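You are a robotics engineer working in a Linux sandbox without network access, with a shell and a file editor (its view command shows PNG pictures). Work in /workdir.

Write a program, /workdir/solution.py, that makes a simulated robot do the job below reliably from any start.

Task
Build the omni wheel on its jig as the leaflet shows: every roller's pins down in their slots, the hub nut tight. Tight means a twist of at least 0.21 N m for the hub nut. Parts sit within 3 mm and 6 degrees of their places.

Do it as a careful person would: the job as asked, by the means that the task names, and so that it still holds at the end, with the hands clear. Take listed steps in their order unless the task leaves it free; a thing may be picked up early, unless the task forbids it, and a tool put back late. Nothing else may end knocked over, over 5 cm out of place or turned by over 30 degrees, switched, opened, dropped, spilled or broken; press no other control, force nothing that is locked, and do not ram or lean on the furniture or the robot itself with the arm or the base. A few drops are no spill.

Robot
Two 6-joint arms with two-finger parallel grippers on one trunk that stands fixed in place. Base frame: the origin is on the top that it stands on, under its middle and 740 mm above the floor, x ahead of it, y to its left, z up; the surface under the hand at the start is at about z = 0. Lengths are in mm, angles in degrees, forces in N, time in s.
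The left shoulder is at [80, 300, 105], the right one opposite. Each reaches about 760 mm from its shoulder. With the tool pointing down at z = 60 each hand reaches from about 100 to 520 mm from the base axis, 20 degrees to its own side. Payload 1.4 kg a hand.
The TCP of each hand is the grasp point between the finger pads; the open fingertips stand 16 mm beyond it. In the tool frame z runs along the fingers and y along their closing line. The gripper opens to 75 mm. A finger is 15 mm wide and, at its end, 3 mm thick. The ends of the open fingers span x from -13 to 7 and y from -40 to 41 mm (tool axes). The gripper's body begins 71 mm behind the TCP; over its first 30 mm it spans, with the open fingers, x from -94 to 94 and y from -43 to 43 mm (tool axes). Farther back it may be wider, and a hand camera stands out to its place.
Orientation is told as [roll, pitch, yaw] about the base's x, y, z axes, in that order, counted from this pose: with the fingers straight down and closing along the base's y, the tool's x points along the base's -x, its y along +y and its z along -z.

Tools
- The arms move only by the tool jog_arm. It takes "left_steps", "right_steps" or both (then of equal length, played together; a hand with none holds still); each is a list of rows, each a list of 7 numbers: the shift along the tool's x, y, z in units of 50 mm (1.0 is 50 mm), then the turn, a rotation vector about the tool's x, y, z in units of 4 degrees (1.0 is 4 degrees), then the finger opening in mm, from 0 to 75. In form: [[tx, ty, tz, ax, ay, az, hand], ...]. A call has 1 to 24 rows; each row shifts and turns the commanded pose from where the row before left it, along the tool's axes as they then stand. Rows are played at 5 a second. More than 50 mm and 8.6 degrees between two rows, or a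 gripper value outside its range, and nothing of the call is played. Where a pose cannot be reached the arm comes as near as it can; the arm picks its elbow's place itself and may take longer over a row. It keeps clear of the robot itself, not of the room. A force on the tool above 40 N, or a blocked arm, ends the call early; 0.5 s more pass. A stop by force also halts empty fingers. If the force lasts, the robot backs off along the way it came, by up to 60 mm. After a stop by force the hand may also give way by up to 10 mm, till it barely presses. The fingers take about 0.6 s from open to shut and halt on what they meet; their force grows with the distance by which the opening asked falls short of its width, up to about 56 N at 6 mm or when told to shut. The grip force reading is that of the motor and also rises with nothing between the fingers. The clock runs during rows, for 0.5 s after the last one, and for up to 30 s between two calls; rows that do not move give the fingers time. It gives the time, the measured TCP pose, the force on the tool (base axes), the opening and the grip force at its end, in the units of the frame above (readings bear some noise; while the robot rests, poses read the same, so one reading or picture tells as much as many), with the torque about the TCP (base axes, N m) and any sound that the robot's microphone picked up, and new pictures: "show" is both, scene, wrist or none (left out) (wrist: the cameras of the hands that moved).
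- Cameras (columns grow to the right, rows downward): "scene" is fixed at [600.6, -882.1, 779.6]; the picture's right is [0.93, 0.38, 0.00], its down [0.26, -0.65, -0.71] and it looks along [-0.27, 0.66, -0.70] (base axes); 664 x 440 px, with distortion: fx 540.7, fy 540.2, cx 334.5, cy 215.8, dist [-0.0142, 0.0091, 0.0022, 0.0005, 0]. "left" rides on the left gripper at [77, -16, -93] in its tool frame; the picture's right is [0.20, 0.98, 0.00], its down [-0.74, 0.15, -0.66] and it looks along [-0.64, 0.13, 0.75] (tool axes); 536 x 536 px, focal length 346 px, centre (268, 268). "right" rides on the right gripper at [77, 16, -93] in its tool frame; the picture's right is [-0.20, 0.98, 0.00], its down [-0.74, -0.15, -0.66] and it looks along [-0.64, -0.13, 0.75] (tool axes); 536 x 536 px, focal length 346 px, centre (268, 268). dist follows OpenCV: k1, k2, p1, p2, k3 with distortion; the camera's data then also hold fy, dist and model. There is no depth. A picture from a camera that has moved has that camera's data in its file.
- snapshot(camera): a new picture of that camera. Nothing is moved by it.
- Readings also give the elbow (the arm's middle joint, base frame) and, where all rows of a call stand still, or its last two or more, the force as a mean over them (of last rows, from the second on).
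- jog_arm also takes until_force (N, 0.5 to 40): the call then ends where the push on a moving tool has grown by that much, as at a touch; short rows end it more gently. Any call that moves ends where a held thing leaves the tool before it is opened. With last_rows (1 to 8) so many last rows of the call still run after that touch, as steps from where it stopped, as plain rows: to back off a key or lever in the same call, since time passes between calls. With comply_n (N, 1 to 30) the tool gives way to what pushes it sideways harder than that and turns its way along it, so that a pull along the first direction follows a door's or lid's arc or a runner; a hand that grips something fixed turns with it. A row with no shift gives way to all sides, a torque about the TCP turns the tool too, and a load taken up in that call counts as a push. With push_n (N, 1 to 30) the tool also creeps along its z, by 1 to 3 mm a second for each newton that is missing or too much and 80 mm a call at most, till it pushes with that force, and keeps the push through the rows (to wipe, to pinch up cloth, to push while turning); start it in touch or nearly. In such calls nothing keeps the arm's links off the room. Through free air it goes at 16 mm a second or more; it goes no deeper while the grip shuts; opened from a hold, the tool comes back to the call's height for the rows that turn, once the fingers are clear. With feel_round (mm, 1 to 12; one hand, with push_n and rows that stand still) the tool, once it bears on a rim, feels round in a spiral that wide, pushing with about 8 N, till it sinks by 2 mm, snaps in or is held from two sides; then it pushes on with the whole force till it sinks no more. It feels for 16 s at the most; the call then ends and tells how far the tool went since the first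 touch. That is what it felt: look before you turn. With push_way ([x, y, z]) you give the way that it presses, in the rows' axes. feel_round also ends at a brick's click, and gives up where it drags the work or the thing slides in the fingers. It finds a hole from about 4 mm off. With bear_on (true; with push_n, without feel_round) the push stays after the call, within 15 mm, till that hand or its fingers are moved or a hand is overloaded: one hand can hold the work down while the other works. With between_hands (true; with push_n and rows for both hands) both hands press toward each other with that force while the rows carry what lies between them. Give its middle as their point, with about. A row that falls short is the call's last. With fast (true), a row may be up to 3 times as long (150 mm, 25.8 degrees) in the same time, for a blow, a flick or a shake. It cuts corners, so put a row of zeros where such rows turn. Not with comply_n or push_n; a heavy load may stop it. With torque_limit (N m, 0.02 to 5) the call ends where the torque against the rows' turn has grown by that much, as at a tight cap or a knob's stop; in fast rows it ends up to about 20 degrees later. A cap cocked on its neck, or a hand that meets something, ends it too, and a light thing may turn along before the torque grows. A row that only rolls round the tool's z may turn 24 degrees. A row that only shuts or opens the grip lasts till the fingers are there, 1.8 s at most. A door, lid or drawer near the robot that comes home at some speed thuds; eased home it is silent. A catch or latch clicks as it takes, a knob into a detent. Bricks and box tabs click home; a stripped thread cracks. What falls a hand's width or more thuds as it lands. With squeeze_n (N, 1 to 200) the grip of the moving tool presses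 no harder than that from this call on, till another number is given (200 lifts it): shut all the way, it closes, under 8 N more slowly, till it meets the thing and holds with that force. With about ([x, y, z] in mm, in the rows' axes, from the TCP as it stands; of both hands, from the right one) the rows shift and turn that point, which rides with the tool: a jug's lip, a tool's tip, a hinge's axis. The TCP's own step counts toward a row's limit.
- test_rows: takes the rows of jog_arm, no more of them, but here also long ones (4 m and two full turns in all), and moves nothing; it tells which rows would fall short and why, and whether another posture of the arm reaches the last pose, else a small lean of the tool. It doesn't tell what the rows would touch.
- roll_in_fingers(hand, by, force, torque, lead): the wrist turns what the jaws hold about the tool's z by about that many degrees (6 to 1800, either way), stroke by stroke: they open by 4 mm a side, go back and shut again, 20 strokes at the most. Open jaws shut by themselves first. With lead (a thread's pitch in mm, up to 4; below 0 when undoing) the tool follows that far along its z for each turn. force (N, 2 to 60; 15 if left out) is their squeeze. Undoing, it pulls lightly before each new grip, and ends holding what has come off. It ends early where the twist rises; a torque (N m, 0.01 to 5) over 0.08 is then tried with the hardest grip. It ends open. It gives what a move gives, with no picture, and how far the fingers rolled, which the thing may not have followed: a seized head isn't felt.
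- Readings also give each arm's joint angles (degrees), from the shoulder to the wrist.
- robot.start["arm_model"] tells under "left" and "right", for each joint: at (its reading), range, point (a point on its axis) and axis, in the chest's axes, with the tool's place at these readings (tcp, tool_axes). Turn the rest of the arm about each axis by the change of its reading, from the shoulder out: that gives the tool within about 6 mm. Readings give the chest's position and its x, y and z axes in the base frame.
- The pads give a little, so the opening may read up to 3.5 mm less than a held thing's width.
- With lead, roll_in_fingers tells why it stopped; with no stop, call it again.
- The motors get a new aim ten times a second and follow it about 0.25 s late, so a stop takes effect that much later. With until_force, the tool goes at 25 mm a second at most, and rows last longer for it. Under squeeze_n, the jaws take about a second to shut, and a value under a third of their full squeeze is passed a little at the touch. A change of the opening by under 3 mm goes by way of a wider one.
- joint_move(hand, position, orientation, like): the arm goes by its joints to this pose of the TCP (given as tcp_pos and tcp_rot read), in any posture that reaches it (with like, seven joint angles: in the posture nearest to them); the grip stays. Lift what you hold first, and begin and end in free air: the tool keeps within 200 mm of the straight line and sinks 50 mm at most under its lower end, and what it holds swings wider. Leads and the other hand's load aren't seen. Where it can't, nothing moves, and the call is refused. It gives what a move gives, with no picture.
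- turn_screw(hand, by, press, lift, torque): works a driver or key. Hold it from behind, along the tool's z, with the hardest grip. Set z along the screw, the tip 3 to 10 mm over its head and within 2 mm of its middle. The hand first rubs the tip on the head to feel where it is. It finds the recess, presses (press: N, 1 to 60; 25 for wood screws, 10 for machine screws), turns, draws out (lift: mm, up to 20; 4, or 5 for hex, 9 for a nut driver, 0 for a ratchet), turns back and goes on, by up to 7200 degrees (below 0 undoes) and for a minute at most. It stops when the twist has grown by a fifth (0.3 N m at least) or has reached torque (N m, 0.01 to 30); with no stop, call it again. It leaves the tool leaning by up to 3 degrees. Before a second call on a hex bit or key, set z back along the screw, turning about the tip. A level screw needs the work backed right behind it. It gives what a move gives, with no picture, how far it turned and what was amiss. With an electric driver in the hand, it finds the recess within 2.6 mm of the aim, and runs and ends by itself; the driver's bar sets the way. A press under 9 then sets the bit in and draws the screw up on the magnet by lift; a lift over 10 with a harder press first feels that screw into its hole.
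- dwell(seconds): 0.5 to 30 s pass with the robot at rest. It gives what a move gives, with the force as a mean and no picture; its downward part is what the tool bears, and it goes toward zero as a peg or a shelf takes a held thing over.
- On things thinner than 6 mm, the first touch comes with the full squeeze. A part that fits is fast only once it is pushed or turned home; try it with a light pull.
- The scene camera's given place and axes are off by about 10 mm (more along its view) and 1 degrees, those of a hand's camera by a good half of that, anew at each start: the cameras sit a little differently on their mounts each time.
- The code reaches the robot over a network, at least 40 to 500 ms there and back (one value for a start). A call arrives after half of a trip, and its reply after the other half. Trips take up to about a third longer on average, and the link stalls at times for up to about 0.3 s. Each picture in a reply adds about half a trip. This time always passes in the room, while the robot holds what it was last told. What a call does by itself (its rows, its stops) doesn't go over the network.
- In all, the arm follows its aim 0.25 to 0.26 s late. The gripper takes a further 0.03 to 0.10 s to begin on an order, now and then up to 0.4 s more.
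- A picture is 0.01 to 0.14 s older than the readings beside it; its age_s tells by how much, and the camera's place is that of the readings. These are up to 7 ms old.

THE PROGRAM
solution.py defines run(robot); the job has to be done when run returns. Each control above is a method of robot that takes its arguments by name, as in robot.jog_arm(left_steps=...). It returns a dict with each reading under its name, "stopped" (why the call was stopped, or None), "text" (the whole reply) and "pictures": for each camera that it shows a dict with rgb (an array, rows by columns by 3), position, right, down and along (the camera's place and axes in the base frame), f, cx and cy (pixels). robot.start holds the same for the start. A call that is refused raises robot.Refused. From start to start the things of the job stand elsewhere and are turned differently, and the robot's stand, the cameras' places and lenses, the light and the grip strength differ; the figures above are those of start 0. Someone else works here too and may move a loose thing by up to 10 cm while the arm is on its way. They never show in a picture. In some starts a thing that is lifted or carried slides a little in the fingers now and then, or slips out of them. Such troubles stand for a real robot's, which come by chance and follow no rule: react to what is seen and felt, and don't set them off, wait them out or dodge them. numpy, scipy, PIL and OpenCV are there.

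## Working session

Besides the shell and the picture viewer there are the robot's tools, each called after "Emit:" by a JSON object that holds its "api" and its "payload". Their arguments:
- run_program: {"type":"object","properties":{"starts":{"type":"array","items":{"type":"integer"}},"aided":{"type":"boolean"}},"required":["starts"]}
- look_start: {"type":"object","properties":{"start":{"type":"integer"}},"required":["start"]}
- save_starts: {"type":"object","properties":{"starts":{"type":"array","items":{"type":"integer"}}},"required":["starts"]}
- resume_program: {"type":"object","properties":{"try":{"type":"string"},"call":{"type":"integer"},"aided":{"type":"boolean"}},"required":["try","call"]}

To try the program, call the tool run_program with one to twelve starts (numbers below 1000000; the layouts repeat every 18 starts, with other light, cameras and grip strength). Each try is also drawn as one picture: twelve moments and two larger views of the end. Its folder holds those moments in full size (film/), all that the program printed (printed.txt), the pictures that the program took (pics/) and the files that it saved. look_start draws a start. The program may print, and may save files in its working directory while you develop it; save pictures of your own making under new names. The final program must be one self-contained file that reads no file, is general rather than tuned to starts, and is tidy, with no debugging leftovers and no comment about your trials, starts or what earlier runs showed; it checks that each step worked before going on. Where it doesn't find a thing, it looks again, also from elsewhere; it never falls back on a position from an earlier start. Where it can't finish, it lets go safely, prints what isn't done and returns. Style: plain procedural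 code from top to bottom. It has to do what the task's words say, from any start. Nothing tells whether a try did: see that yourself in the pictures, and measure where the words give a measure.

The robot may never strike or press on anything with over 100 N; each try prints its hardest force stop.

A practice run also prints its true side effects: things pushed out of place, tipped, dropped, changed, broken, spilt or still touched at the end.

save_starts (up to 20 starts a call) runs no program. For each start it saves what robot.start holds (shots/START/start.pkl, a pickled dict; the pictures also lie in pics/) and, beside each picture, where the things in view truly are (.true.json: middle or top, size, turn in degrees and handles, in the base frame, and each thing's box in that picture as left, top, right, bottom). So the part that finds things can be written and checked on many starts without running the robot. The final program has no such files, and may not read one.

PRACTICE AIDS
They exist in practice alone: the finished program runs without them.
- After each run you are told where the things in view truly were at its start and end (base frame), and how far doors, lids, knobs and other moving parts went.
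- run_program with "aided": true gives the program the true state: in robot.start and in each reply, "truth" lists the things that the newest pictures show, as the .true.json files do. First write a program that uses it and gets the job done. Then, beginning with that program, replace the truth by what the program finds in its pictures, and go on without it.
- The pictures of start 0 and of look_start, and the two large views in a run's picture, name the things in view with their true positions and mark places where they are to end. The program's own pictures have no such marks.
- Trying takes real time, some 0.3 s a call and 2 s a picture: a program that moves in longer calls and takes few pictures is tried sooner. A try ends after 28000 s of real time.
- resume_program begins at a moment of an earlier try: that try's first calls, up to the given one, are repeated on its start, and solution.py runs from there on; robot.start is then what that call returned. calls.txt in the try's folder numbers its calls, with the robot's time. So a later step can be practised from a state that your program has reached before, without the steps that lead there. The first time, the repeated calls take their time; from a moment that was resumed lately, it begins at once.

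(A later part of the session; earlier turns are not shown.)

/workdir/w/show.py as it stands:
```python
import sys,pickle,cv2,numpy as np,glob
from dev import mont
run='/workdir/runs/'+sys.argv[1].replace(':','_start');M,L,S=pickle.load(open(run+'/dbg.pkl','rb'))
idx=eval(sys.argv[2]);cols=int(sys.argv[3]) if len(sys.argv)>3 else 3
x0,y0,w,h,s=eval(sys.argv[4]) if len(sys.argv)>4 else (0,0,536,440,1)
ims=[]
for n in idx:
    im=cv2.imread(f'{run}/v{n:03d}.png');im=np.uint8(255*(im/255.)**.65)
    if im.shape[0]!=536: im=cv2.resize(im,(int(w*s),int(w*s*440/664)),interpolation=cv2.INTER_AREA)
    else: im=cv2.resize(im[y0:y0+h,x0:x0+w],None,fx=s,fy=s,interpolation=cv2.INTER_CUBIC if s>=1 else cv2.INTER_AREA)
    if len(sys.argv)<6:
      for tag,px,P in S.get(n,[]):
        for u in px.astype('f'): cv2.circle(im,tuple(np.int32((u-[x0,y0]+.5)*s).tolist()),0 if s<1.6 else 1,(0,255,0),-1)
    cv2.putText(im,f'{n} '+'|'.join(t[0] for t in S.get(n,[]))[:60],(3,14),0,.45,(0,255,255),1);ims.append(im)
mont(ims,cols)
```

```bash
cd /workdir; cat src/e_look.py
```

```text
# ---------------------------------------------------------------- looking

def look(robot, hand):
    return hand_view(robot.snapshot(camera=hand)['pictures'][hand], hand)


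def look_at(robot, hand, point, distance=210, roll=None):
    """Brings a hand's camera over a point and gives its view, or None."""
    park(robot, OTHER[hand])
    eye = ARM[hand]['eye']
    ray = eye[:3, :3] @ unit(np.array([0, -0.42, 1]))
    spin, tilt, far = grid(np.arange(-108, 109, 18), np.arange(-24, 65, 8), distance * np.array([1, 1.25, 1.6]))
    turns = turn(2, azimuth(hand, point)) @ turn(1, -tilt) @ DOWN @ turn(2, spin)
    postures = posture_for(hand, shift(*point) @ turns @ shift(*-(eye[:3, 3] + ray * far[:, None]).T))
    cost = np.degrees(np.arccos(-(turns[:, :3, :3] @ ray)[:, 2])) + 40 * (far / distance - 1)
    cost += 0.1 * np.abs(postures - posture_now(hand)).max(1) if roll is None else 0.6 * np.abs(spin - roll)
    order = np.argsort(cost)
    order = order[slack(hand, postures[order]) > 4][:150]
    if len(order):
        body, fingers = gaps(hand, postures[order], 75, obstacles(hand))
        free = (np.minimum(body, fingers).min(1) > 22) & (fingers[:, 0] > (45 if WORLD['wheel'] is not None else 59))
        for k in order[free][:6]:
            if not behind((tool_at(hand, postures[k]) @ eye)[:3, 3], np.array([point], float), room_solids())[0]:
                if travel(robot, hand, postures[k]):
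                    return look(robot, hand)
    return None


def nearer_hands(point):
    return sorted(HANDS, key=lambda hand: abs(np.linalg.norm(np.subtract(point[:2], BASE[hand])) - 300))


def rate_shape(view, kind, guess, screens=(), tilt=3):
    """How well the hub, a plate or the nut fits near a guess, and its pose; None for that if it does not."""
    outline, best = shape_outline(view, kind, screens), (0.6, None)
    sigma = [10, 10, 10, tilt, tilt, 0.1 if kind == 'nut' else 6]
    for reach, yaws, spans in ((12, (0,), (4, 2, 2)), (36, (-4, 0, 4), (6, 4, 2, 2)), (60, (-8, -3, 3, 8), (8, 6, 4, 2, 2))):
        start = slide(view, outline, guess, reach, (0,) if kind == 'nut' else yaws)
        pose, share = fit(view, view['tones'], outline, guess, sigma, spans, start)
        count = len(drawn(view, pose, outline)[0])
        brass = sample(view['brass'], project(view, carry(pose, np.vstack([at_height(ring(9, 8), z) for z in (6, 14)])))).mean()
        if share > best[0] and (count > 40 and brass > 0.2 if kind == 'nut' else count > 120):
            best = share, pose
        if best[0] > 0.8:
            break
    sketch(view, pose if best[1] is None else best[1], outline, f'{kind} {share:.2f} {count} r{reach} ' + ('NONE' if best[1] is None else f'{best[0]:.2f}'))  #DBG
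    return best


def fit_shape(view, kind, guess, screens=()):
    return rate_shape(view, kind, guess, screens)[1]


def collar_evidence(view, pose):
    """By how many points the edges of the nut's collar that show in this pose outnumber those that fail to."""
    _, pixels, normals = drawn(view, pose, shape_outline(view, 'collar', [('nut', pose)]))
    if not len(pixels):
        return 0
    offsets, found = edge_offsets(view['tones'], pixels, normals, 2)
    return np.sum((found & (np.abs(offsets) < 1.2)) - 0.4)


def either_way_up(view, pose):
    """Of a nut's fit and that of the nut turned over, the one that has the collar on the right side."""
    over = pose @ shift(0, 0, 2 * NUT_MIDDLE) @ turn(0, 180)
    log('collar', lean(pose), collar_evidence(view, pose), collar_evidence(view, over))  #DBG
    return max((pose, over), key=lambda way: collar_evidence(view, way) + 5.5 * way[2, 2])


def brass_overlap(view, pose):
    """How well the nut's silhouette in this pose and the brass about it cover each other."""
    pixels = project(view, carry(pose, NUT_RIMS))
    inside, about = (cv2.fillConvexPoly(np.zeros_like(view['brass']), cv2.convexHull(np.int32(corners + 0.5)), 1) > 0
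                     for corners in (pixels, 2 * pixels - pixels.mean(0)))
    return view['brass'][inside].sum() / (inside.sum() + view['brass'][about & ~inside].sum() + 1)


def fit_loose_nut(view, place):
    """Pose of the nut that lies, any way up, with its middle about at this place; or None."""
    pose = fit_shape(view, 'nut', place @ shift(0, 0, -NUT_MIDDLE))
    if pose is None:
        yaw, tilt = grid(np.arange(0, 360, 10), (30, 60, 90, 120))
        middle = ray_to(view, project(view, place[None, :3, 3])[0], place[2, 3] + 5)
        guesses = shift(*middle) @ turn(2, yaw) @ turn(1, tilt) @ shift(0, 0, -NUT_MIDDLE)
        fits = [rate_shape(view, 'nut', guess, tilt=8) for guess in sorted(guesses, key=lambda guess: -brass_overlap(view, guess))[:8]]
        fits = [(share, pose) for share, pose in fits if share > 0.69 and abs(pose[2] @ [0, 0, NUT_MIDDLE, 1] - middle[2]) < 7]
        pose = max(fits, key=lambda found: found[0] + brass_overlap(view, found[1]))[1] if fits else None
    return None if pose is None else either_way_up(view, pose)


def fit_roller(view, guess, sigma, spans, bare=False):
    """Pose of a roller near a guess, and how well it fits. It is first drawn in by its colour, over these spans."""
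    outline = roller_outline(view, bare)
    rough, _ = fit(view, view['warmth'], outline, guess, sigma, spans)
    pose, share = fit(view, view['tones'], outline, guess, sigma, (3, 2, 2), rough)
    orange = sample(view['orange'], project(view, carry(pose, np.outer(np.arange(-8, 9, 2), [1, 0, 0])))).mean()
    return pose, share * min(len(drawn(view, pose, outline)[0]) / 40, 1) * min(2 * orange, 1)


def or_propped(view, pose, share):
    """A lying roller's fit or, if that is poor, a better one with one of its ends propped up."""
    pitches = (-36, -18, 18, 36) if 0.2 < share < 0.8 else ()
    fits = [fit_roller(view, pose @ turn(1, pitch), [8, 8, 6, 0.1, 10, 10], (12, 8, 5, 3)) for pitch in pitches]
    return max([(pose, share)] + [found for found in fits if found[1] > share + 0.12], key=lambda found: found[1])


def see_wheel(view, screens=()):
    """Measures the wheel in a view. Gives its pose, or None."""
    place = PLACES[WORLD['stage']]
    pose = fit_shape(view, WORLD['stage'], WORLD['wheel'] @ place, screens)
    if pose is None:
        return None
    WORLD['last seen'], WORLD['seen by'] = pose @ inverse(place), view['hand']
    WORLD['wheel'] = level(WORLD['last seen'] @ shift(0, 0, JIG_TOP), 0)
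    return WORLD['last seen']


def on_wheel(pose):
    return WORLD['wheel'] is not None and apart(pose, WORLD['wheel']) < RIM + 8


def fit_lying_roller(view, places):
    """Pose of a roller that lies, turned any way, at one of these places; or None."""
    fits = [fit_roller(view, place @ turn(2, yaw), [8, 8, 6, 0.1, 15 if on_wheel(place) else 0.3, 30], (12, 8, 5, 3))
            for place in places for yaw in range(0, 180, 36)]
    pose, share = or_propped(view, *max(fits, key=lambda f: f[1]))
    sketch(view, pose, roller_outline(view), f'r{share:.2f}')  #DBG
    return pose if share > 0.7 else None


def scan(view, kinds):
    """Renews the list of loose things of these kinds from a view; the fixed camera's are only hints."""
    eye, sure = view['pose'][:3, 3], view['hand'] is not None
    centre, reach = (ray_to(view, (268, 130), 0), 220) if sure else ((380, 0), 620)
    for kind in kinds:
        found = []
        if kind in ('middle', 'cover'):
            places = [pose for _, pose in find_plates(view, kind, centre, reach) if not on_wheel(pose)][:2]
            places = [fit_shape(view, kind, pose) if sure else pose for pose in places]
            found = [pose for pose in places if pose is not None][:1]
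        for place in find_blobs(view, kind) if kind in ('roller', 'nut') else []:
            part_of_wheel = WORLD['seated'] and behind(eye, place[None, :3, 3], [post(WORLD['wheel'], RIM + 4, 38, 90)])[0]
            if part_of_wheel or (sure and np.linalg.norm(place[:3, 3] - eye) > 420):
                continue
            if sure and kind == 'nut':
                place = fit_loose_nut(view, place)
            elif sure:
                place = fit_lying_roller(view, [place])
            if place is not None and -14 < place[2, 3] < 32:
                found.append(place if sure else level(place, IN_HOLDER * (kind == 'roller')))
        merge(view, kind, found)


def in_row(roller, pose):
    """Whether a place is in the same holder as a roller."""
    return (np.abs((inverse(roller) @ pose)[:2, 3]) < [8, 200]).all()


def merge(view, kind, found):
    """Puts what a view showed of one kind in place of what was known of it there."""
    sure, kept = view['hand'] is not None, []
    for thing in WORLD['loose']:
        if thing['kind'] == kind and not (thing['sure'] and on_wheel(thing['pose'])):
            near = [pose for pose in found if apart(pose, thing['pose']) < (22 if kind == 'roller' else 35)]
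            if near and thing['sure'] and not sure:
                found = [pose for pose in found if pose is not near[0]]
            else:
                points = at_height(ring(20, 6) + thing['pose'][:2, 3], 14)
                close = not sure or np.linalg.norm(points[0] - view['pose'][:3, 3]) < 330
                if near or (found and sure and kind != 'roller') or (close and in_sight(view, points).all()):
                    continue
        kept.append(thing)
    WORLD['loose'] = kept + [{'kind': kind, 'pose': pose, 'sure': sure, 'failed': 0} for pose in found]
    if sure and kind == 'roller':
        for pose in found:
            others = [cradle for cradle in WORLD['cradles'] if apart(cradle, pose) > 38]
            if len(others) < len(WORLD['cradles']) or any(40 < apart(pose, other) < 52 and in_row(pose, other) for other in found):
                WORLD['cradles'] = others + [level(pose, 0)]


def survey(robot, kinds, elsewhere=False):
    """Parks the arms and looks over the bench with the fixed camera."""
    for hand in HANDS:
        park(robot, hand, elsewhere=elsewhere)
    view = WORLD['scene'] = scene_view(robot.snapshot(camera='scene')['pictures']['scene'])
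    scan(view, kinds)
    return view


def sweep_spots(view):
    """Points that cover the bench, first those that the fixed camera cannot see and those near the middle."""
    x, y = grid(np.arange(-540, 541, 180), np.arange(-520, 0, 160))
    spots = carry(WORLD['leaflet'], np.c_[x, y, np.full(len(x), 15)])
    spots = np.vstack([spots, carry(WORLD['leaflet'], np.array([[x, 50, 15] for x in (-500, -320, 320, 500)], float))])
    hidden = np.array([1 - in_sight(view, at_height(ring(55, 12) + spot[:2], 30)).mean() for spot in spots])
    cost = np.linalg.norm(spots - carry(WORLD['leaflet'], np.array([[0, -200, 15.0]])), axis=1) - 250 * hidden
    reach = np.min([np.linalg.norm(spots[:, :2] - BASE[hand], axis=1) for hand in HANDS], 0)
    return [spots[k] for k in np.argsort(cost) if 120 < reach[k] < 780]


def find_wheel(robot):
    """Finds the hub on its jig, first with the fixed camera, else with the hands' cameras."""
    scene = survey(robot, ())
    WORLD['leaflet'] = find_leaflet(scene)
    hints = [pose for _, pose in find_plates(scene, 'hub', (380, 0), 620)]
    for spot in [pose[:3, 3] + [0, 0, 40] for pose in hints] + sweep_spots(scene):
        for hand in nearer_hands(spot):
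            view = look_at(robot, hand, spot, 300)
            if view is not None:
                for _, place in find_plates(view, 'hub', spot, 220)[:2]:
                    pose = fit_shape(view, 'hub', place)
                    if pose is not None and abs(pose[2, 3]) < 25:
                        WORLD['wheel'] = level(pose, 0)
                        calibrate(robot, hand, 30)
                        if hints and apart(hints[0], WORLD['wheel']) < 70:
                            rays = [[pose[:3, 3] + [0, 0, 45] - WORLD['camera']] for pose in (WORLD['wheel'], hints[0])]
                            fix = Rotation.align_vectors(*rays)[0].as_rotvec(degrees=True)
                            WORLD['scene_fix'] = shift(*WORLD['camera']) @ from_step(np.r_[0, 0, 0, fix]) @ shift(*-WORLD['camera'])
                            scene['pose'] = WORLD['scene_fix'] @ scene['pose']
                            WORLD['leaflet'] = find_leaflet(scene)
                        scan(scene, ('roller', 'middle', 'cover', 'nut'))
                        return calibrate(robot, OTHER[hand], 4)
                break
    raise RuntimeError('the hub was not found')


def calibrate(robot, hand, doubt):
    """Learns how far the arm is from its readings, by looking at the wheel, whose place is known within so many mm."""
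    arm, wheel, sights = ARM[hand], WORLD['wheel'], []
    first = np.copysign(90, posture_now(hand)[5])
    for roll, distance in ((first, 260), (first, 170), (first / 3, 210), (-first / 3, 160), (-first, 190)):
        view = look_at(robot, hand, WORLD['wheel'][:3, 3] + [0, 0, HUB_FACE], distance, roll)
        if view is not None and follow_wheel(view):
            sights.append((arm['motors'], inverse(view['tool']) @ WORLD['last seen'] @ shift(0, 0, HUB_FACE)))

    def misses(x):
        arm['offset'] = x[:6].copy()
        arm['shift'] = (tool_at(hand, READY) - tool_at(hand, READY + x[:6]))[:3, 3] + x[6:9]
        WORLD['wheel'] = wheel @ shift(x[9], x[10], 0) @ turn(2, x[11])
        face = inverse(WORLD['wheel'] @ shift(0, 0, HUB_FACE))
        errors = [to_step(face @ tool_at(hand, true_posture(hand, motors)) @ seen) / [1, 1, 1, 0.4, 0.4, 0.4] for motors, seen in sights]
        return np.concatenate(errors + [x / [0.4, 0.4, 0.6, 4, 3, 4, 1.5, 1.5, 1.5, doubt, doubt, doubt / 4]])

    misses(least_squares(misses, np.zeros(12), loss='soft_l1', f_scale=2).x)
    log('calib', hand, len(sights), arm['offset'], arm['shift'], to_step(WORLD['wheel']))  #DBG


def prepare(robot, hand):
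    """Makes sure that the wheel's place is as this hand's own camera sees it."""
    if WORLD['seen by'] != hand:
        view = look_at(robot, hand, WORLD['wheel'][:3, 3] + [0, 0, HUB_FACE], 190)
        if view is not None:
            follow_wheel(view)
    park(robot, OTHER[hand])


def views_of_wheel(robot):
    """Views of the wheel from above, one after the other, from several sides."""
    point = WORLD['wheel'][:3, 3] + [0, 0, HUB_FACE + 10]
    hand = WORLD['seen by'] or nearer_hands(point)[0]
    for distance, roll in ((190, None), (230, 0), (290, 60), (290, -60)):
        view = look_at(robot, hand, point, distance, roll)
        if view is not None:
            yield view


def follow_wheel(view):
    """Measures the wheel in a view, also if it has been shifted. Tells whether it could."""
    stage, before = WORLD['stage'], WORLD['wheel']
    if see_wheel(view) is not None:
        return True
    for pose in find_on_top(view, stage, before[:3, 3], PLACES[stage][2, 3], 130):
        turns = pose @ inverse(PLACES[stage]) @ turn(2, np.arange(0, 360, 72))
        WORLD['wheel'] = min(turns, key=lambda wheel: abs(heading(inverse(before) @ wheel)))
        if see_wheel(view) is not None:
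            return True
    WORLD['wheel'] = before
    return False


def roller_is_seated(view, slot):
    """Whether the view shows a roller with both its pins down in these slots."""
    place = WORLD['last seen'] @ slot
    pose, share = fit_roller(view, place, [0.6, 0.6, 5, 0.1, 6, 1.5], (8, 5, 3))
    miss = to_step(inverse(place) @ pose)
    sketch(view, pose, roller_outline(view), f's{share:.2f}')  #DBG
    log('SEATED', miss, share)  #DBG
    return share > 0.6 and miss[2] + 0.35 * abs(miss[4]) < 3 and abs(miss[1]) < 2


def find_strays(view, kind):
    """Poses of the rollers or the nut that lie on the wheel or under it without being in a place."""
    view['unexplained'] = np.ones_like(view['orange'])
    barrel = np.vstack([at_height(ring(BARREL + 1.5, 12), x) for x in (-BARREL_HALF - 1.5, BARREL_HALF + 1.5)])[:, ::-1]
    for layer, k in WORLD['seated'] if kind == 'roller' else []:
        pixels = project(view, carry(WORLD['last seen'] @ seat(layer, k), barrel))
        cv2.fillConvexPoly(view['unexplained'], cv2.convexHull(np.int32(pixels)), 0)
    face, found = {'hub': HUB_FACE, 'middle': HUB_FACE + MIDDLE_FACE, 'cover': HUB_FACE + MIDDLE_FACE + 8}[WORLD['stage']], []
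    for patch in patches(view, kind, face):
        pixel = project(view, patch[None, :3, 3])[0]
        places = [place for place in (shift(*ray_to(view, pixel, z)) for z in (face + 11, face - 3, 19, face + 27)) if on_wheel(place)]
        if places and kind == 'roller':
            found.append(fit_lying_roller(view, places))
        elif places:
            found.append(next((pose for pose in (fit_loose_nut(view, place) for place in places) if pose is not None), None))
    return [pose for pose in found if pose is not None and on_wheel(pose)]


def list_strays(kind, poses):
    """Puts these in place of the loose things of a kind that were known to be on the wheel."""
    WORLD['loose'] = [t for t in WORLD['loose'] if t['kind'] != kind or not (t['sure'] and on_wheel(t['pose']))]
    WORLD['loose'] += [{'kind': kind, 'pose': pose, 'sure': True, 'failed': 0} for pose in poses]
    log('STRAYS', kind, [to_step(inverse(WORLD['wheel']) @ pose) for pose in poses])  #DBG


def check_rollers(robot):
    """Looks which slots of the open layer hold a roller, and whether one lies about on the wheel."""
    layer, seated, seen = int(WORLD['stage'] == 'middle'), set(), 0
    expected = {place for place in WORLD['seated'] if place[0] == layer}
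    for view in views_of_wheel(robot):
        if follow_wheel(view):
            seated |= {(layer, k) for k in range(5) if roller_is_seated(view, seat(layer, k))}
            WORLD['seated'] = [place for place in WORLD['seated'] if place[0] != layer] + sorted(seated)
            list_strays('roller', find_strays(view, 'roller'))
            seen += 1
            if expected <= seated or seen == 2:
                return
    if not seen:
        raise RuntimeError('the wheel cannot be seen')


def part_on_wheel(view, kind):
    """Pose of a plate or the nut that lies on the wheel, or None."""
    place = WORLD['last seen'] @ PLACES[kind]
    if kind == 'nut':
        see_wheel(view)
        pose = fit_shape(view, kind, WORLD['last seen'] @ PLACES[kind] @ shift(0, 0, THREAD_START))
        return pose if pose is not None else next(iter(find_strays(view, kind)), None)
    for guess in [place] + find_on_top(view, kind, place[:3, 3], place[2, 3] + 7, 50):
        pose = fit_shape(view, kind, guess)
        if pose is not None and pose[2, 3] > place[2, 3] - 6:
            return pose
    return None


def is_in_place(kind, pose):
    """Whether a plate is down on its place, or the nut on the shaft."""
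    if pose is None:
        return False
    miss = inverse(WORLD['last seen'] @ PLACES[kind]) @ pose
    log('IN PLACE', kind, to_step(miss))  #DBG
    if kind == 'nut':
        return apart(miss, np.eye(4)) < 4 and miss[2, 3] < THREAD_START + 5 and lean(miss) < 8
    return apart(miss, np.eye(4)) < 8 and miss[2, 3] < 2.2 and lean(miss) < 2 and abs((heading(miss) + 36) % 72 - 36) < 6


def check_part(robot, hand, kind):
    """Whether a plate or the nut is in its place. If it lies on the wheel otherwise, it is listed as loose."""
    pose = part_on_wheel(look(robot, hand), kind)
    for _, view in zip(range(0 if is_in_place(kind, pose) else 2), views_of_wheel(robot)):
        again = part_on_wheel(view, kind)
        pose = pose if again is None else again
        if again is not None:
            break
    list_strays(kind, [] if pose is None or is_in_place(kind, pose) else [pose])
    return is_in_place(kind, pose)


def find_loose(robot, kind):
    """The loose things of a kind, each seen from close by. Searches if none is known."""
    def known():
        return [thing for thing in WORLD['loose'] if thing['kind'] == kind]

    def inspect(spot):
        for hand in nearer_hands(spot):
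            view = look_at(robot, hand, spot, 230)
            if view is not None:
                return scan(view, (kind,))

    spots = None
    for attempt in range(40):
        while any(not thing['sure'] for thing in known()):
            hints = [thing for thing in known() if not thing['sure']]
            group = [thing['pose'][:3, 3] for thing in hints if apart(thing['pose'], hints[0]['pose']) < 200]
            inspect(np.mean(group, 0) if len(group) > 2 and not hints[0]['failed'] else group[0])
            hints[0]['failed'] += 1
            WORLD['loose'] = [thing for thing in WORLD['loose'] if thing['sure'] or thing['failed'] < 2]
        if known():
            return known()
        if attempt in (0, 2):
            spots = sweep_spots(survey(robot, (kind,), elsewhere=attempt == 2))
        elif attempt == 1 and kind in ('roller', 'nut'):
            for view in views_of_wheel(robot):
                if follow_wheel(view):
                    list_strays(kind, find_strays(view, kind))
                if known():
                    break
        elif spots:
            inspect(spots.pop(0))
    raise RuntimeError(f'no loose {kind} was found')
```

```bash
cd /workdir; grep -n "CHECKPOINT middle" runs/040_start113/log.txt | head -1; awk '/CHECKPOINT middle/{f=1} f' runs/040_start113/log.txt | head -190 | cut -c1-220
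```

```text
130: 296.6 c167 p69 CHECKPOINT middle cpu 43
 296.6 c167 p69 CHECKPOINT middle cpu 43
 296.6 c167 p69 travel left [ -19.0   56.0   44.0   40.0    3.0 -104.0] 1
 301.6 c169 p70 PLAN middle inf [731.4  -3.8   1.6] 0
 301.6 c169 p70 pulls 0 999
 301.6 c169 p70 pulls 16 86.05
 301.6 c169 p70 park left [ 30.0 -18.0 110.0  78.0   0.0 -80.0] True
 307.4 c170 p70 travel right [28.0 19.0 80.0 73.0 -1.0 99.0] 1
 311.2 c172 p71 travel right [30.0 59.0 43.0 30.0 15.0 13.0] 3
 316.2 c174 p72 take middle [ -0.9  -9.3 -46.1  -0.6  -0.2   0.2] at [729.2   3.6   2.3] [ 0.0 -0.0  1.0]
 318.9 c176 p73 take middle [ -0.9  -1.9 -19.1   0.1  -0.2   0.2] at [728.7   6.6   4.7] [ 0.0 -0.0  1.0]
 318.9 c176 p73 take settled [-13.5  -4.3  13.0   0.1  -0.2  -0.2] [30.2 75.4 13.7 42.5 15.7 13.6]
 318.9 c176 p73 FELL SHORT
 318.9 c176 p73 SHUN right [29.8 77.0 13.8 41.0 15.3 13.3]
 321.6 c177 p73 CHECKPOINT middle cpu 45
 321.6 c177 p73 PLAN middle inf [728.7   6.6   4.7] 0
 321.6 c177 p73 pulls 4 87.36
 321.6 c177 p73 park right [ 20.0 -18.0 110.0  78.0   0.0   0.0] True
 326.2 c178 p73 travel left [ -37.0   33.0   59.0   79.0    1.0 -100.0] 1
 330.0 c180 p74 travel left [-27.0  52.0  59.0  18.0  -7.0  -5.0] 2
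 335.1 c182 p75 take middle [ -3.7   4.0 -51.3   0.8  -0.5   0.4] at [728.8   1.6  -0.8] [-0.0 -0.0  1.0]
 337.7 c184 p76 take middle [ -1.4   2.1 -23.1   0.1  -0.4   0.1] at [728.9   0.1  -0.1] [-0.0 -0.0  1.0]
 339.8 c185 p76 take settled [-5.7  3.2 16.7 -0.5 -1.0 -0.1] [-27.3  61.9  42.9  22.4  -7.5  -5.9]
 339.8 c185 p76 FELL SHORT
 339.8 c185 p76 SHUN left [-27.3  67.1  35.8  25.5  -7.6  -6.0]
 341.8 c186 p76 CHECKPOINT middle cpu 46
 341.8 c186 p76 PLAN middle inf [728.9   0.1  -0.1] 0
 341.8 c186 p76 pulls 0 999
 341.8 c186 p76 pulls 19 86.46
 341.8 c186 p76 park left [ 20.0 -18.0 110.0  78.0   0.0   0.0] True
 347.3 c187 p76 travel right [28.0 19.0 80.0 73.0 -1.0 99.0] 1
 351.1 c189 p77 travel right [32.0 59.0 44.0 29.0 22.0 19.0] 2
 355.2 c191 p78 take middle [  4.2  -5.3 -45.9  -0.9   0.3  -0.2] at [728.3   4.7   2.4] [ 0.0 -0.0  1.0]
 357.9 c193 p79 take middle [ 11.7   2.0 -16.8   0.4   0.8  -0.2] at [732.1   3.7   2.2] [0.0 0.0 1.0]
 357.9 c193 p79 take settled [-20.6   0.9   1.0  -0.4   0.8  -0.2] [31.9 72.7 22.7 37.4 22.5 19.0]
 357.9 c193 p79 FELL SHORT
 357.9 c193 p79 SHUN right [30.8 77.8 13.8 39.9 21.6 18.0]
 360.3 c194 p79 CHECKPOINT middle cpu 48
 360.3 c194 p79 PLAN middle inf [732.1   3.7   2.2] 0
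 360.3 c194 p79 pulls 0 999
 360.3 c194 p79 pulls 10 96.01
 360.3 c194 p79 park right [ 20.0 -18.0 110.0  78.0   0.0   0.0] True
 365.3 c195 p79 travel left [ -37.0   33.0   59.0   79.0    1.0 -100.0] 1
 368.9 c197 p80 travel left [-27.0  53.0  56.0  19.0  -7.0  -6.0] 3
 373.7 c199 p81 take middle [ -3.8   2.0 -44.6   0.5  -0.1  -0.1] at [728.9   1.6  -0.1] [-0.0 -0.0  1.0]
 376.1 c201 p82 take middle [ -0.5   0.0 -22.7   0.4   0.0   0.1] at [729.7  -0.4   0.2] [-0.0 -0.0  1.0]
 378.4 c202 p82 take settled [-7.3  1.8 14.4 -0.3 -0.3 -0.2] [-27.5  63.1  40.7  24.2  -7.7  -6.2]
 378.4 c202 p82 FELL SHORT
 378.4 c202 p82 SHUN left [-27.4  67.8  34.5  26.2  -7.8  -6.2]
 380.4 c203 p82 CHECKPOINT middle cpu 49
 380.4 c203 p82 PLAN middle inf [729.7  -0.4   0.2] 0
 380.4 c203 p82 pulls 0 999
 380.4 c203 p82 pulls 16 85.60
 380.4 c203 p82 park left [ 20.0 -18.0 110.0  78.0   0.0   0.0] True
 385.9 c204 p82 travel right [28.0 19.0 81.0 73.0 -1.0 99.0] 1
 389.7 c206 p83 travel right [32.0 59.0 44.0 28.0 22.0 18.0] 3
 394.5 c208 p84 take middle [  1.8  -7.7 -42.8  -0.8   0.3  -0.1] at [728.1   5.9   2.6] [ 0.0 -0.0  1.0]
 397.0 c210 p85 take middle [  1.9   0.2 -19.4  -0.3  -0.3  -0.0] at [729.9   4.3   5.0] [ 0.0 -0.0  1.0]
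 397.0 c210 p85 take settled [-16.5  -0.5  10.5   0.2  -0.3   0.3] [31.8 71.4 23.3 36.9 22.5 18.9]
 397.0 c210 p85 FELL SHORT
 397.0 c210 p85 SHUN right [31.0 77.4 13.8 40.5 22.2 18.6]
 399.4 c211 p85 CHECKPOINT middle cpu 51
 399.4 c211 p85 PLAN middle inf [729.9   4.3   5.0] 0
 399.4 c211 p85 pulls 0 999
 399.4 c211 p85 pulls 15 96.70
 399.4 c211 p85 park right [ 20.0 -18.0 110.0  78.0   0.0   0.0] True
 404.3 c212 p85 travel left [ -37.0   33.0   59.0   79.0    1.0 -100.0] 1
 408.0 c214 p86 travel left [-27.0  52.0  58.0  18.0  -7.0  -5.0] 2
 412.8 c216 p87 take middle [ -5.8   3.3 -48.3   0.9  -0.6   0.7] at [729.1   1.2  -0.1] [-0.0 -0.0  1.0]
 415.3 c218 p88 take middle [  1.3   2.4 -20.6   0.0  -0.0   0.1] at [729.9   0.0   0.7] [-0.0 -0.0  1.0]
 420.7 c221 p88 take settled [-0.6 -0.4 -0.5 -0.3 -1.3  0.0] [-27.5  65.3  40.1  21.7  -8.1  -5.9]
 428.6 c225 p90 pulled [ 3.0 -1.3  0.7  0.3  0.5 -0.1] 0.20 [ 0.7 -0.1 -0.2]
 432.2 c227 p90 CHECKPOINT middle cpu 52
 432.2 c227 p90 travel left [ -19.0   51.0   40.0   65.0    2.0 -103.0] 3
 437.3 c229 p91 PLAN middle inf [748.3  18.2  -0.1] 0
 437.3 c229 p91 pulls 0 999
 437.3 c229 p91 pulls 3 127.88
 437.3 c229 p91 travel left [-23.0  55.0  53.0  20.0  -4.0  -3.0] 3
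 443.0 c231 p92 take middle [ -5.6   0.5 -44.3   0.3  -0.5  -0.5] at [744.7  17.3  -0.2] [-0.0 -0.0  1.0]
 445.5 c233 p93 take middle [  1.7  -0.1 -21.3   0.0   0.1  -0.3] at [746.1  16.9  -0.6] [-0.0 -0.0  1.0]
 445.5 c233 p93 take settled [-17.1   5.3  11.8  -0.2   0.1   0.2] [-22.6  60.9  45.3  22.0  -3.9  -3.4]
 445.5 c233 p93 FELL SHORT
 445.5 c233 p93 SHUN left [-22.5  70.4  29.6  28.1  -3.8  -3.0]
 447.9 c234 p93 CHECKPOINT middle cpu 54
 447.9 c234 p93 PLAN middle inf [746.1  16.9  -0.6] 0
 447.9 c234 p93 pulls 0 999
 447.9 c234 p93 pulls 9 87.35
 447.9 c234 p93 park left [ 20.0 -18.0 110.0  78.0   0.0   0.0] True
 453.1 c235 p93 travel right [28.0 19.0 81.0 73.0 -1.0 99.0] 1
 456.9 c237 p94 travel right [23.0 60.0 44.0 24.0 -3.0 -2.0] 2
 461.5 c239 p95 take middle [  0.3  -2.4 -45.4  -0.4  -0.1  -0.2] at [745.6  21.8   2.4] [ 0.0 -0.0  1.0]
 464.0 c241 p96 take: not where it was
 464.0 c241 p96 SHUN right [23.1 78.4 13.8 35.9 -2.6 -2.1]
 464.0 c241 p96 travel right [29.0 20.0 77.0 76.0 -1.0 99.0] 3
 470.4 c243 p97 SEATED [-1.3 -1.3 -3.0  0.0  3.4 -0.9] 0.89
 470.4 c243 p97 SEATED [ 0.0 -0.3  0.4 -0.0  2.7  0.1] 0.23
 470.4 c243 p97 SEATED [ 1.2 -0.4 -3.4  0.0 -3.4 -0.1] 0.83
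 470.4 c243 p97 SEATED [ 0.4 -0.7 -1.1 -0.0 -2.8  0.8] 0.85
 470.4 c243 p97 SEATED [-0.6 -1.4 -1.8  0.0  0.2 -0.3] 0.90
 470.4 c243 p97 STRAYS roller [array([ 15.3,  45.1,  22.1,   0.0, -10.0, -18.9])]
 470.4 c243 p97 travel right [37.0 29.0 53.0 82.0 -0.0 -1.0] 1
 475.1 c245 p98 SEATED [-0.8 -0.7  0.9 -0.0  1.8  0.4] 0.57
 475.1 c245 p98 SEATED [-0.7 -0.3 -0.2  0.0  0.9 -0.6] 0.61
 475.1 c245 p98 SEATED [-0.3  0.6  0.1  0.0  3.7  0.5] 0.90
 475.1 c245 p98 SEATED [-0.0  0.2  1.3  0.0 -1.1 -0.2] 0.94
 475.1 c245 p98 SEATED [ 0.9 -0.6 -0.5  0.0 -1.3  0.2] 0.74
 475.1 c245 p98 STRAYS roller []
 475.1 c245 p98 CHECKPOINT middle cpu 56
 475.1 c245 p98 park right [ 20.0 -18.0 110.0  78.0   0.0   0.0] True
 478.2 c247 p99 travel left [ -19.0   49.0   47.0   44.0    2.0 -105.0] 1
 482.9 c249 p100 PLAN middle inf [746.8  16.5   0.2] 0
 482.9 c249 p100 pulls 0 999
 482.9 c249 p100 pulls 3 128.03
 482.9 c249 p100 travel left [ -36.0   22.0   79.0   63.0    2.0 -100.0] 1
 486.5 c251 p101 travel left [-23.0  55.0  54.0  20.0  -4.0  -3.0] 2
 490.7 c253 p102 take middle [ -0.3  -2.2 -43.0   0.4   0.1   0.0] at [744.9  17.5  -0.5] [-0.0 -0.0  1.0]
 492.9 c255 p103 take middle [ -6.0  -0.9 -22.3   0.1  -1.2  -0.1] at [746.8  18.5   1.1] [-0.0 -0.0  1.0]
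 492.9 c255 p103 take settled [-13.4   3.2  18.6  -0.5  -1.1  -0.0] [-22.6  60.9  44.2  21.8  -4.1  -3.3]
 492.9 c255 p103 FELL SHORT
 492.9 c255 p103 SHUN left [-22.4  70.4  29.0  28.6  -4.0  -3.1]
 495.4 c256 p103 CHECKPOINT middle cpu 59
 495.4 c256 p103 PLAN middle inf [746.8  18.5   1.1] 0
 495.4 c256 p103 pulls 0 999
 495.4 c256 p103 pulls 3 128.32
 495.4 c256 p103 travel left [-23.0  54.0  54.0  20.0  -4.0  -3.0] 1
 497.2 c258 p104 take middle [ -4.1   0.5 -44.4   0.0  -0.3  -0.2] at [745.3  17.7  -0.5] [-0.0 -0.0  1.0]
 499.6 c260 p105 take middle [ -6.9  -0.8 -23.9   0.1  -1.0  -0.1] at [747.3  18.2   0.7] [-0.0 -0.0  1.0]
 501.9 c261 p105 take settled [-6.7  0.4 21.7 -0.9 -1.8 -0.0] [-22.6  63.3  39.6  23.2  -4.1  -3.3]
 501.9 c261 p105 FELL SHORT
 501.9 c261 p105 SHUN left [-22.4  70.9  28.2  29.0  -4.0  -3.2]
 504.1 c262 p105 CHECKPOINT middle cpu 60
 504.1 c262 p105 PLAN middle inf [747.3  18.2   0.7] 0
 504.1 c262 p105 pulls 0 999
 504.1 c262 p105 pulls 3 134.28
 504.1 c262 p105 travel left [-23.0  55.0  54.0  20.0  -4.0  -3.0] 1
 506.0 c264 p106 take middle [ -3.1   1.5 -43.0  -0.2  -0.0  -0.4] at [744.9  18.1  -0.3] [-0.0 -0.0  1.0]
 508.3 c266 p107 take middle [  3.5   0.5 -19.8   0.1   0.3   0.1] at [745.9  17.6   0.5] [-0.0 -0.0  1.0]
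 508.3 c266 p107 take settled [-16.8   5.7   9.4   0.1   0.3  -0.1] [-22.6  61.1  45.1  22.2  -4.1  -3.2]
 508.3 c266 p107 FELL SHORT
 508.3 c266 p107 SHUN left [-22.5  70.1  29.9  28.1  -4.1  -3.2]
 510.7 c267 p107 CHECKPOINT middle cpu 61
 510.7 c267 p107 PLAN middle inf [745.9  17.6   0.5] 0
 510.7 c267 p107 pulls 0 999
 510.7 c267 p107 pulls 9 96.76
 510.7 c267 p107 park left [ 20.0 -18.0 110.0  78.0   0.0   0.0] True
 516.0 c268 p107 travel right [28.0 19.0 80.0 73.0 -1.0 99.0] 1
 519.8 c270 p108 travel right [23.0 60.0 44.0 25.0 -3.0 -2.0] 2
 524.4 c272 p109 take middle [  2.8  -4.1 -42.2  -0.7   0.5  -0.6] at [746.0  21.8   2.1] [ 0.0 -0.0  1.0]
 526.9 c274 p110 take middle [  9.2  -0.9 -13.7   0.2   0.5   0.3] at [746.2  23.4   4.0] [ 0.0 -0.0  1.0]
 526.9 c274 p110 take settled [-14.4  -8.0   1.1  -0.1   0.5  -0.3] [23.6 73.8 21.1 33.6 -1.7 -1.1]
 526.9 c274 p110 FELL SHORT
 526.9 c274 p110 SHUN right [23.7 78.0 13.8 36.3 -1.8 -1.4]
 529.4 c275 p110 CHECKPOINT middle cpu 62
 529.4 c275 p110 PLAN middle inf [746.2  23.4   4.0] 0
 529.4 c275 p110 pulls 0 999
 529.4 c275 p110 pulls 2 118.07
 529.4 c275 p110 park right [ 20.0 -18.0 110.0  78.0   0.0   0.0] True
 534.6 c276 p110 travel left [ -37.0   33.0   59.0   79.0    1.0 -100.0] 1
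 538.2 c278 p111 travel left [-22.0  54.0  56.0  19.0  -3.0  -2.0] 3
 543.0 c280 p112 take middle [  2.7   2.5 -44.5   0.6   0.8   0.3] at [745.6  19.8  -1.6] [-0.0 -0.0  1.0]
 545.4 c282 p113 take middle [  1.0   2.9 -21.1  -0.1  -0.1  -0.1] at [746.4  16.8  -0.8] [-0.0 -0.0  1.0]
 545.4 c282 p113 take settled [-15.6   7.9  12.2  -0.1  -0.1   0.1] [-22.4  60.9  45.4  21.7  -4.0  -3.2]
 545.4 c282 p113 FELL SHORT
 545.4 c282 p113 SHUN left [-22.5  70.6  29.2  28.3  -4.0  -3.2]
 547.8 c283 p113 CHECKPOINT middle cpu 63
 547.8 c283 p113 PLAN middle inf [746.4  16.8  -0.8] 0
 547.8 c283 p113 pulls 0 999
 547.8 c283 p113 pulls 9 107.07
 547.8 c283 p113 park left [ 20.0 -18.0 110.0  78.0   0.0   0.0] True
 553.0 c284 p113 travel right [28.0 19.0 80.0 73.0 -1.0 99.0] 1
 556.8 c286 p114 travel right [23.0 60.0 44.0 25.0 -3.0 -2.0] 2
 561.4 c288 p115 take middle [  0.1  -5.3 -46.8  -0.8  -0.3  -0.4] at [746.0  21.6   2.2] [ 0.0 -0.0  1.0]
 563.9 c290 p116 take middle [ -7.7  -1.0 -23.2  -0.3  -0.7  -0.2] at [744.9  24.0   1.2] [ 0.0 -0.0  1.0]
 563.9 c290 p116 take settled [-11.7  -6.7  20.4   0.3  -0.7   0.3] [23.7 76.0 13.7 37.6 -1.8 -1.3]
 563.9 c290 p116 FELL SHORT
 563.9 c290 p116 SHUN right [23.9 78.3 13.8 36.0 -1.4 -1.1]
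 566.7 c291 p116 CHECKPOINT middle cpu 65
 566.7 c291 p116 PLAN middle inf [744.9  24.0   1.2] 0
 566.7 c291 p116 pulls 0 999
 566.7 c291 p116 pulls 2 111.10
 566.7 c291 p116 park right [ 20.0 -18.0 110.0  78.0   0.0   0.0] True
 571.7 c292 p116 travel left [ -37.0   33.0   59.0   79.0    1.0 -100.0] 1
 575.3 c294 p117 travel left [-22.0  53.0  57.0  18.0  -3.0  -2.0] 3
 580.0 c296 p118 take middle [ -2.5   5.6 -50.7   0.9  -0.3   0.5] at [746.0  20.4  -0.2] [-0.0 -0.0  1.0]
 582.5 c298 p119 take middle [  0.2   5.3 -21.4  -0.1  -0.1  -0.2] at [746.7  17.6  -0.7] [-0.0 -0.0  1.0]
 582.5 c298 p119 take settled [-14.6  10.1  13.0  -0.1  -0.1   0.2] [-22.1  61.0  45.0  21.9  -3.8  -3.1]
 582.5 c298 p119 FELL SHORT
 582.5 c298 p119 SHUN left [-22.4  70.6  29.1  28.4  -3.9  -3.1]
 584.9 c299 p119 CHECKPOINT middle cpu 66
 584.9 c299 p119 PLAN middle inf [746.7  17.6  -0.7] 0
 584.9 c299 p119 pulls 0 999
```

```bash
cd /workdir/w; python3 show.py 040:123 "[159]" 1 "(0,0,536,536,1)"; cp a.png b.png; python3 show.py 040:113 "[70,72,73,87,88,89,90,91,92]" 3 "(0,0,536,536,0.8)"; ls ../runs/040_start123 | tail -20; cat dev.py
```

```text
v140.png
v141.png
v142.png
v143.png
v144.png
v145.png
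v146.png
v147.png
v148.png
v149.png
v150.png
v151.png
v152.png
v153.png
v154.png
v155.png
v156.png
v157.png
v158.png
v159.png
import glob,pickle,json,numpy as np,cv2,sys,time
np.set_printoptions(suppress=True,linewidth=170,precision=2)
def load(upto='z'):
    g={'__name__':'sol'}
    for f in sorted(glob.glob('/workdir/src/*.py')):
        if f.split('/')[-1][0]<=upto: exec(compile(open(f).read(),f,'exec'),g)
    g.pop('__name__');g['RESUME']=None;return g
def start(s): return pickle.load(open(f'/workdir/shots/{s}/start.pkl','rb'))
def truth(s):
    out={}
    for k in (s%18,s%18+18):
      for f in glob.glob(f'/workdir/shots/{k}/pics/*.true.json'):
        for t in json.load(open(f))['things']: out[(t['name'],round(t['centre'][0]/4),round(t['centre'][1]/4))]=t
    return list(out.values())
def mont(ims,cols,path='/workdir/w/a.png'):
    h=max(i.shape[0] for i in ims);w=max(i.shape[1] for i in ims);M=np.zeros(((len(ims)+cols-1)//cols*h,cols*w,3),np.uint8)
    for k,i in enumerate(ims): M[k//cols*h:k//cols*h+i.shape[0],k%cols*w:k%cols*w+i.shape[1]]=i
    cv2.imwrite(path,M)
```

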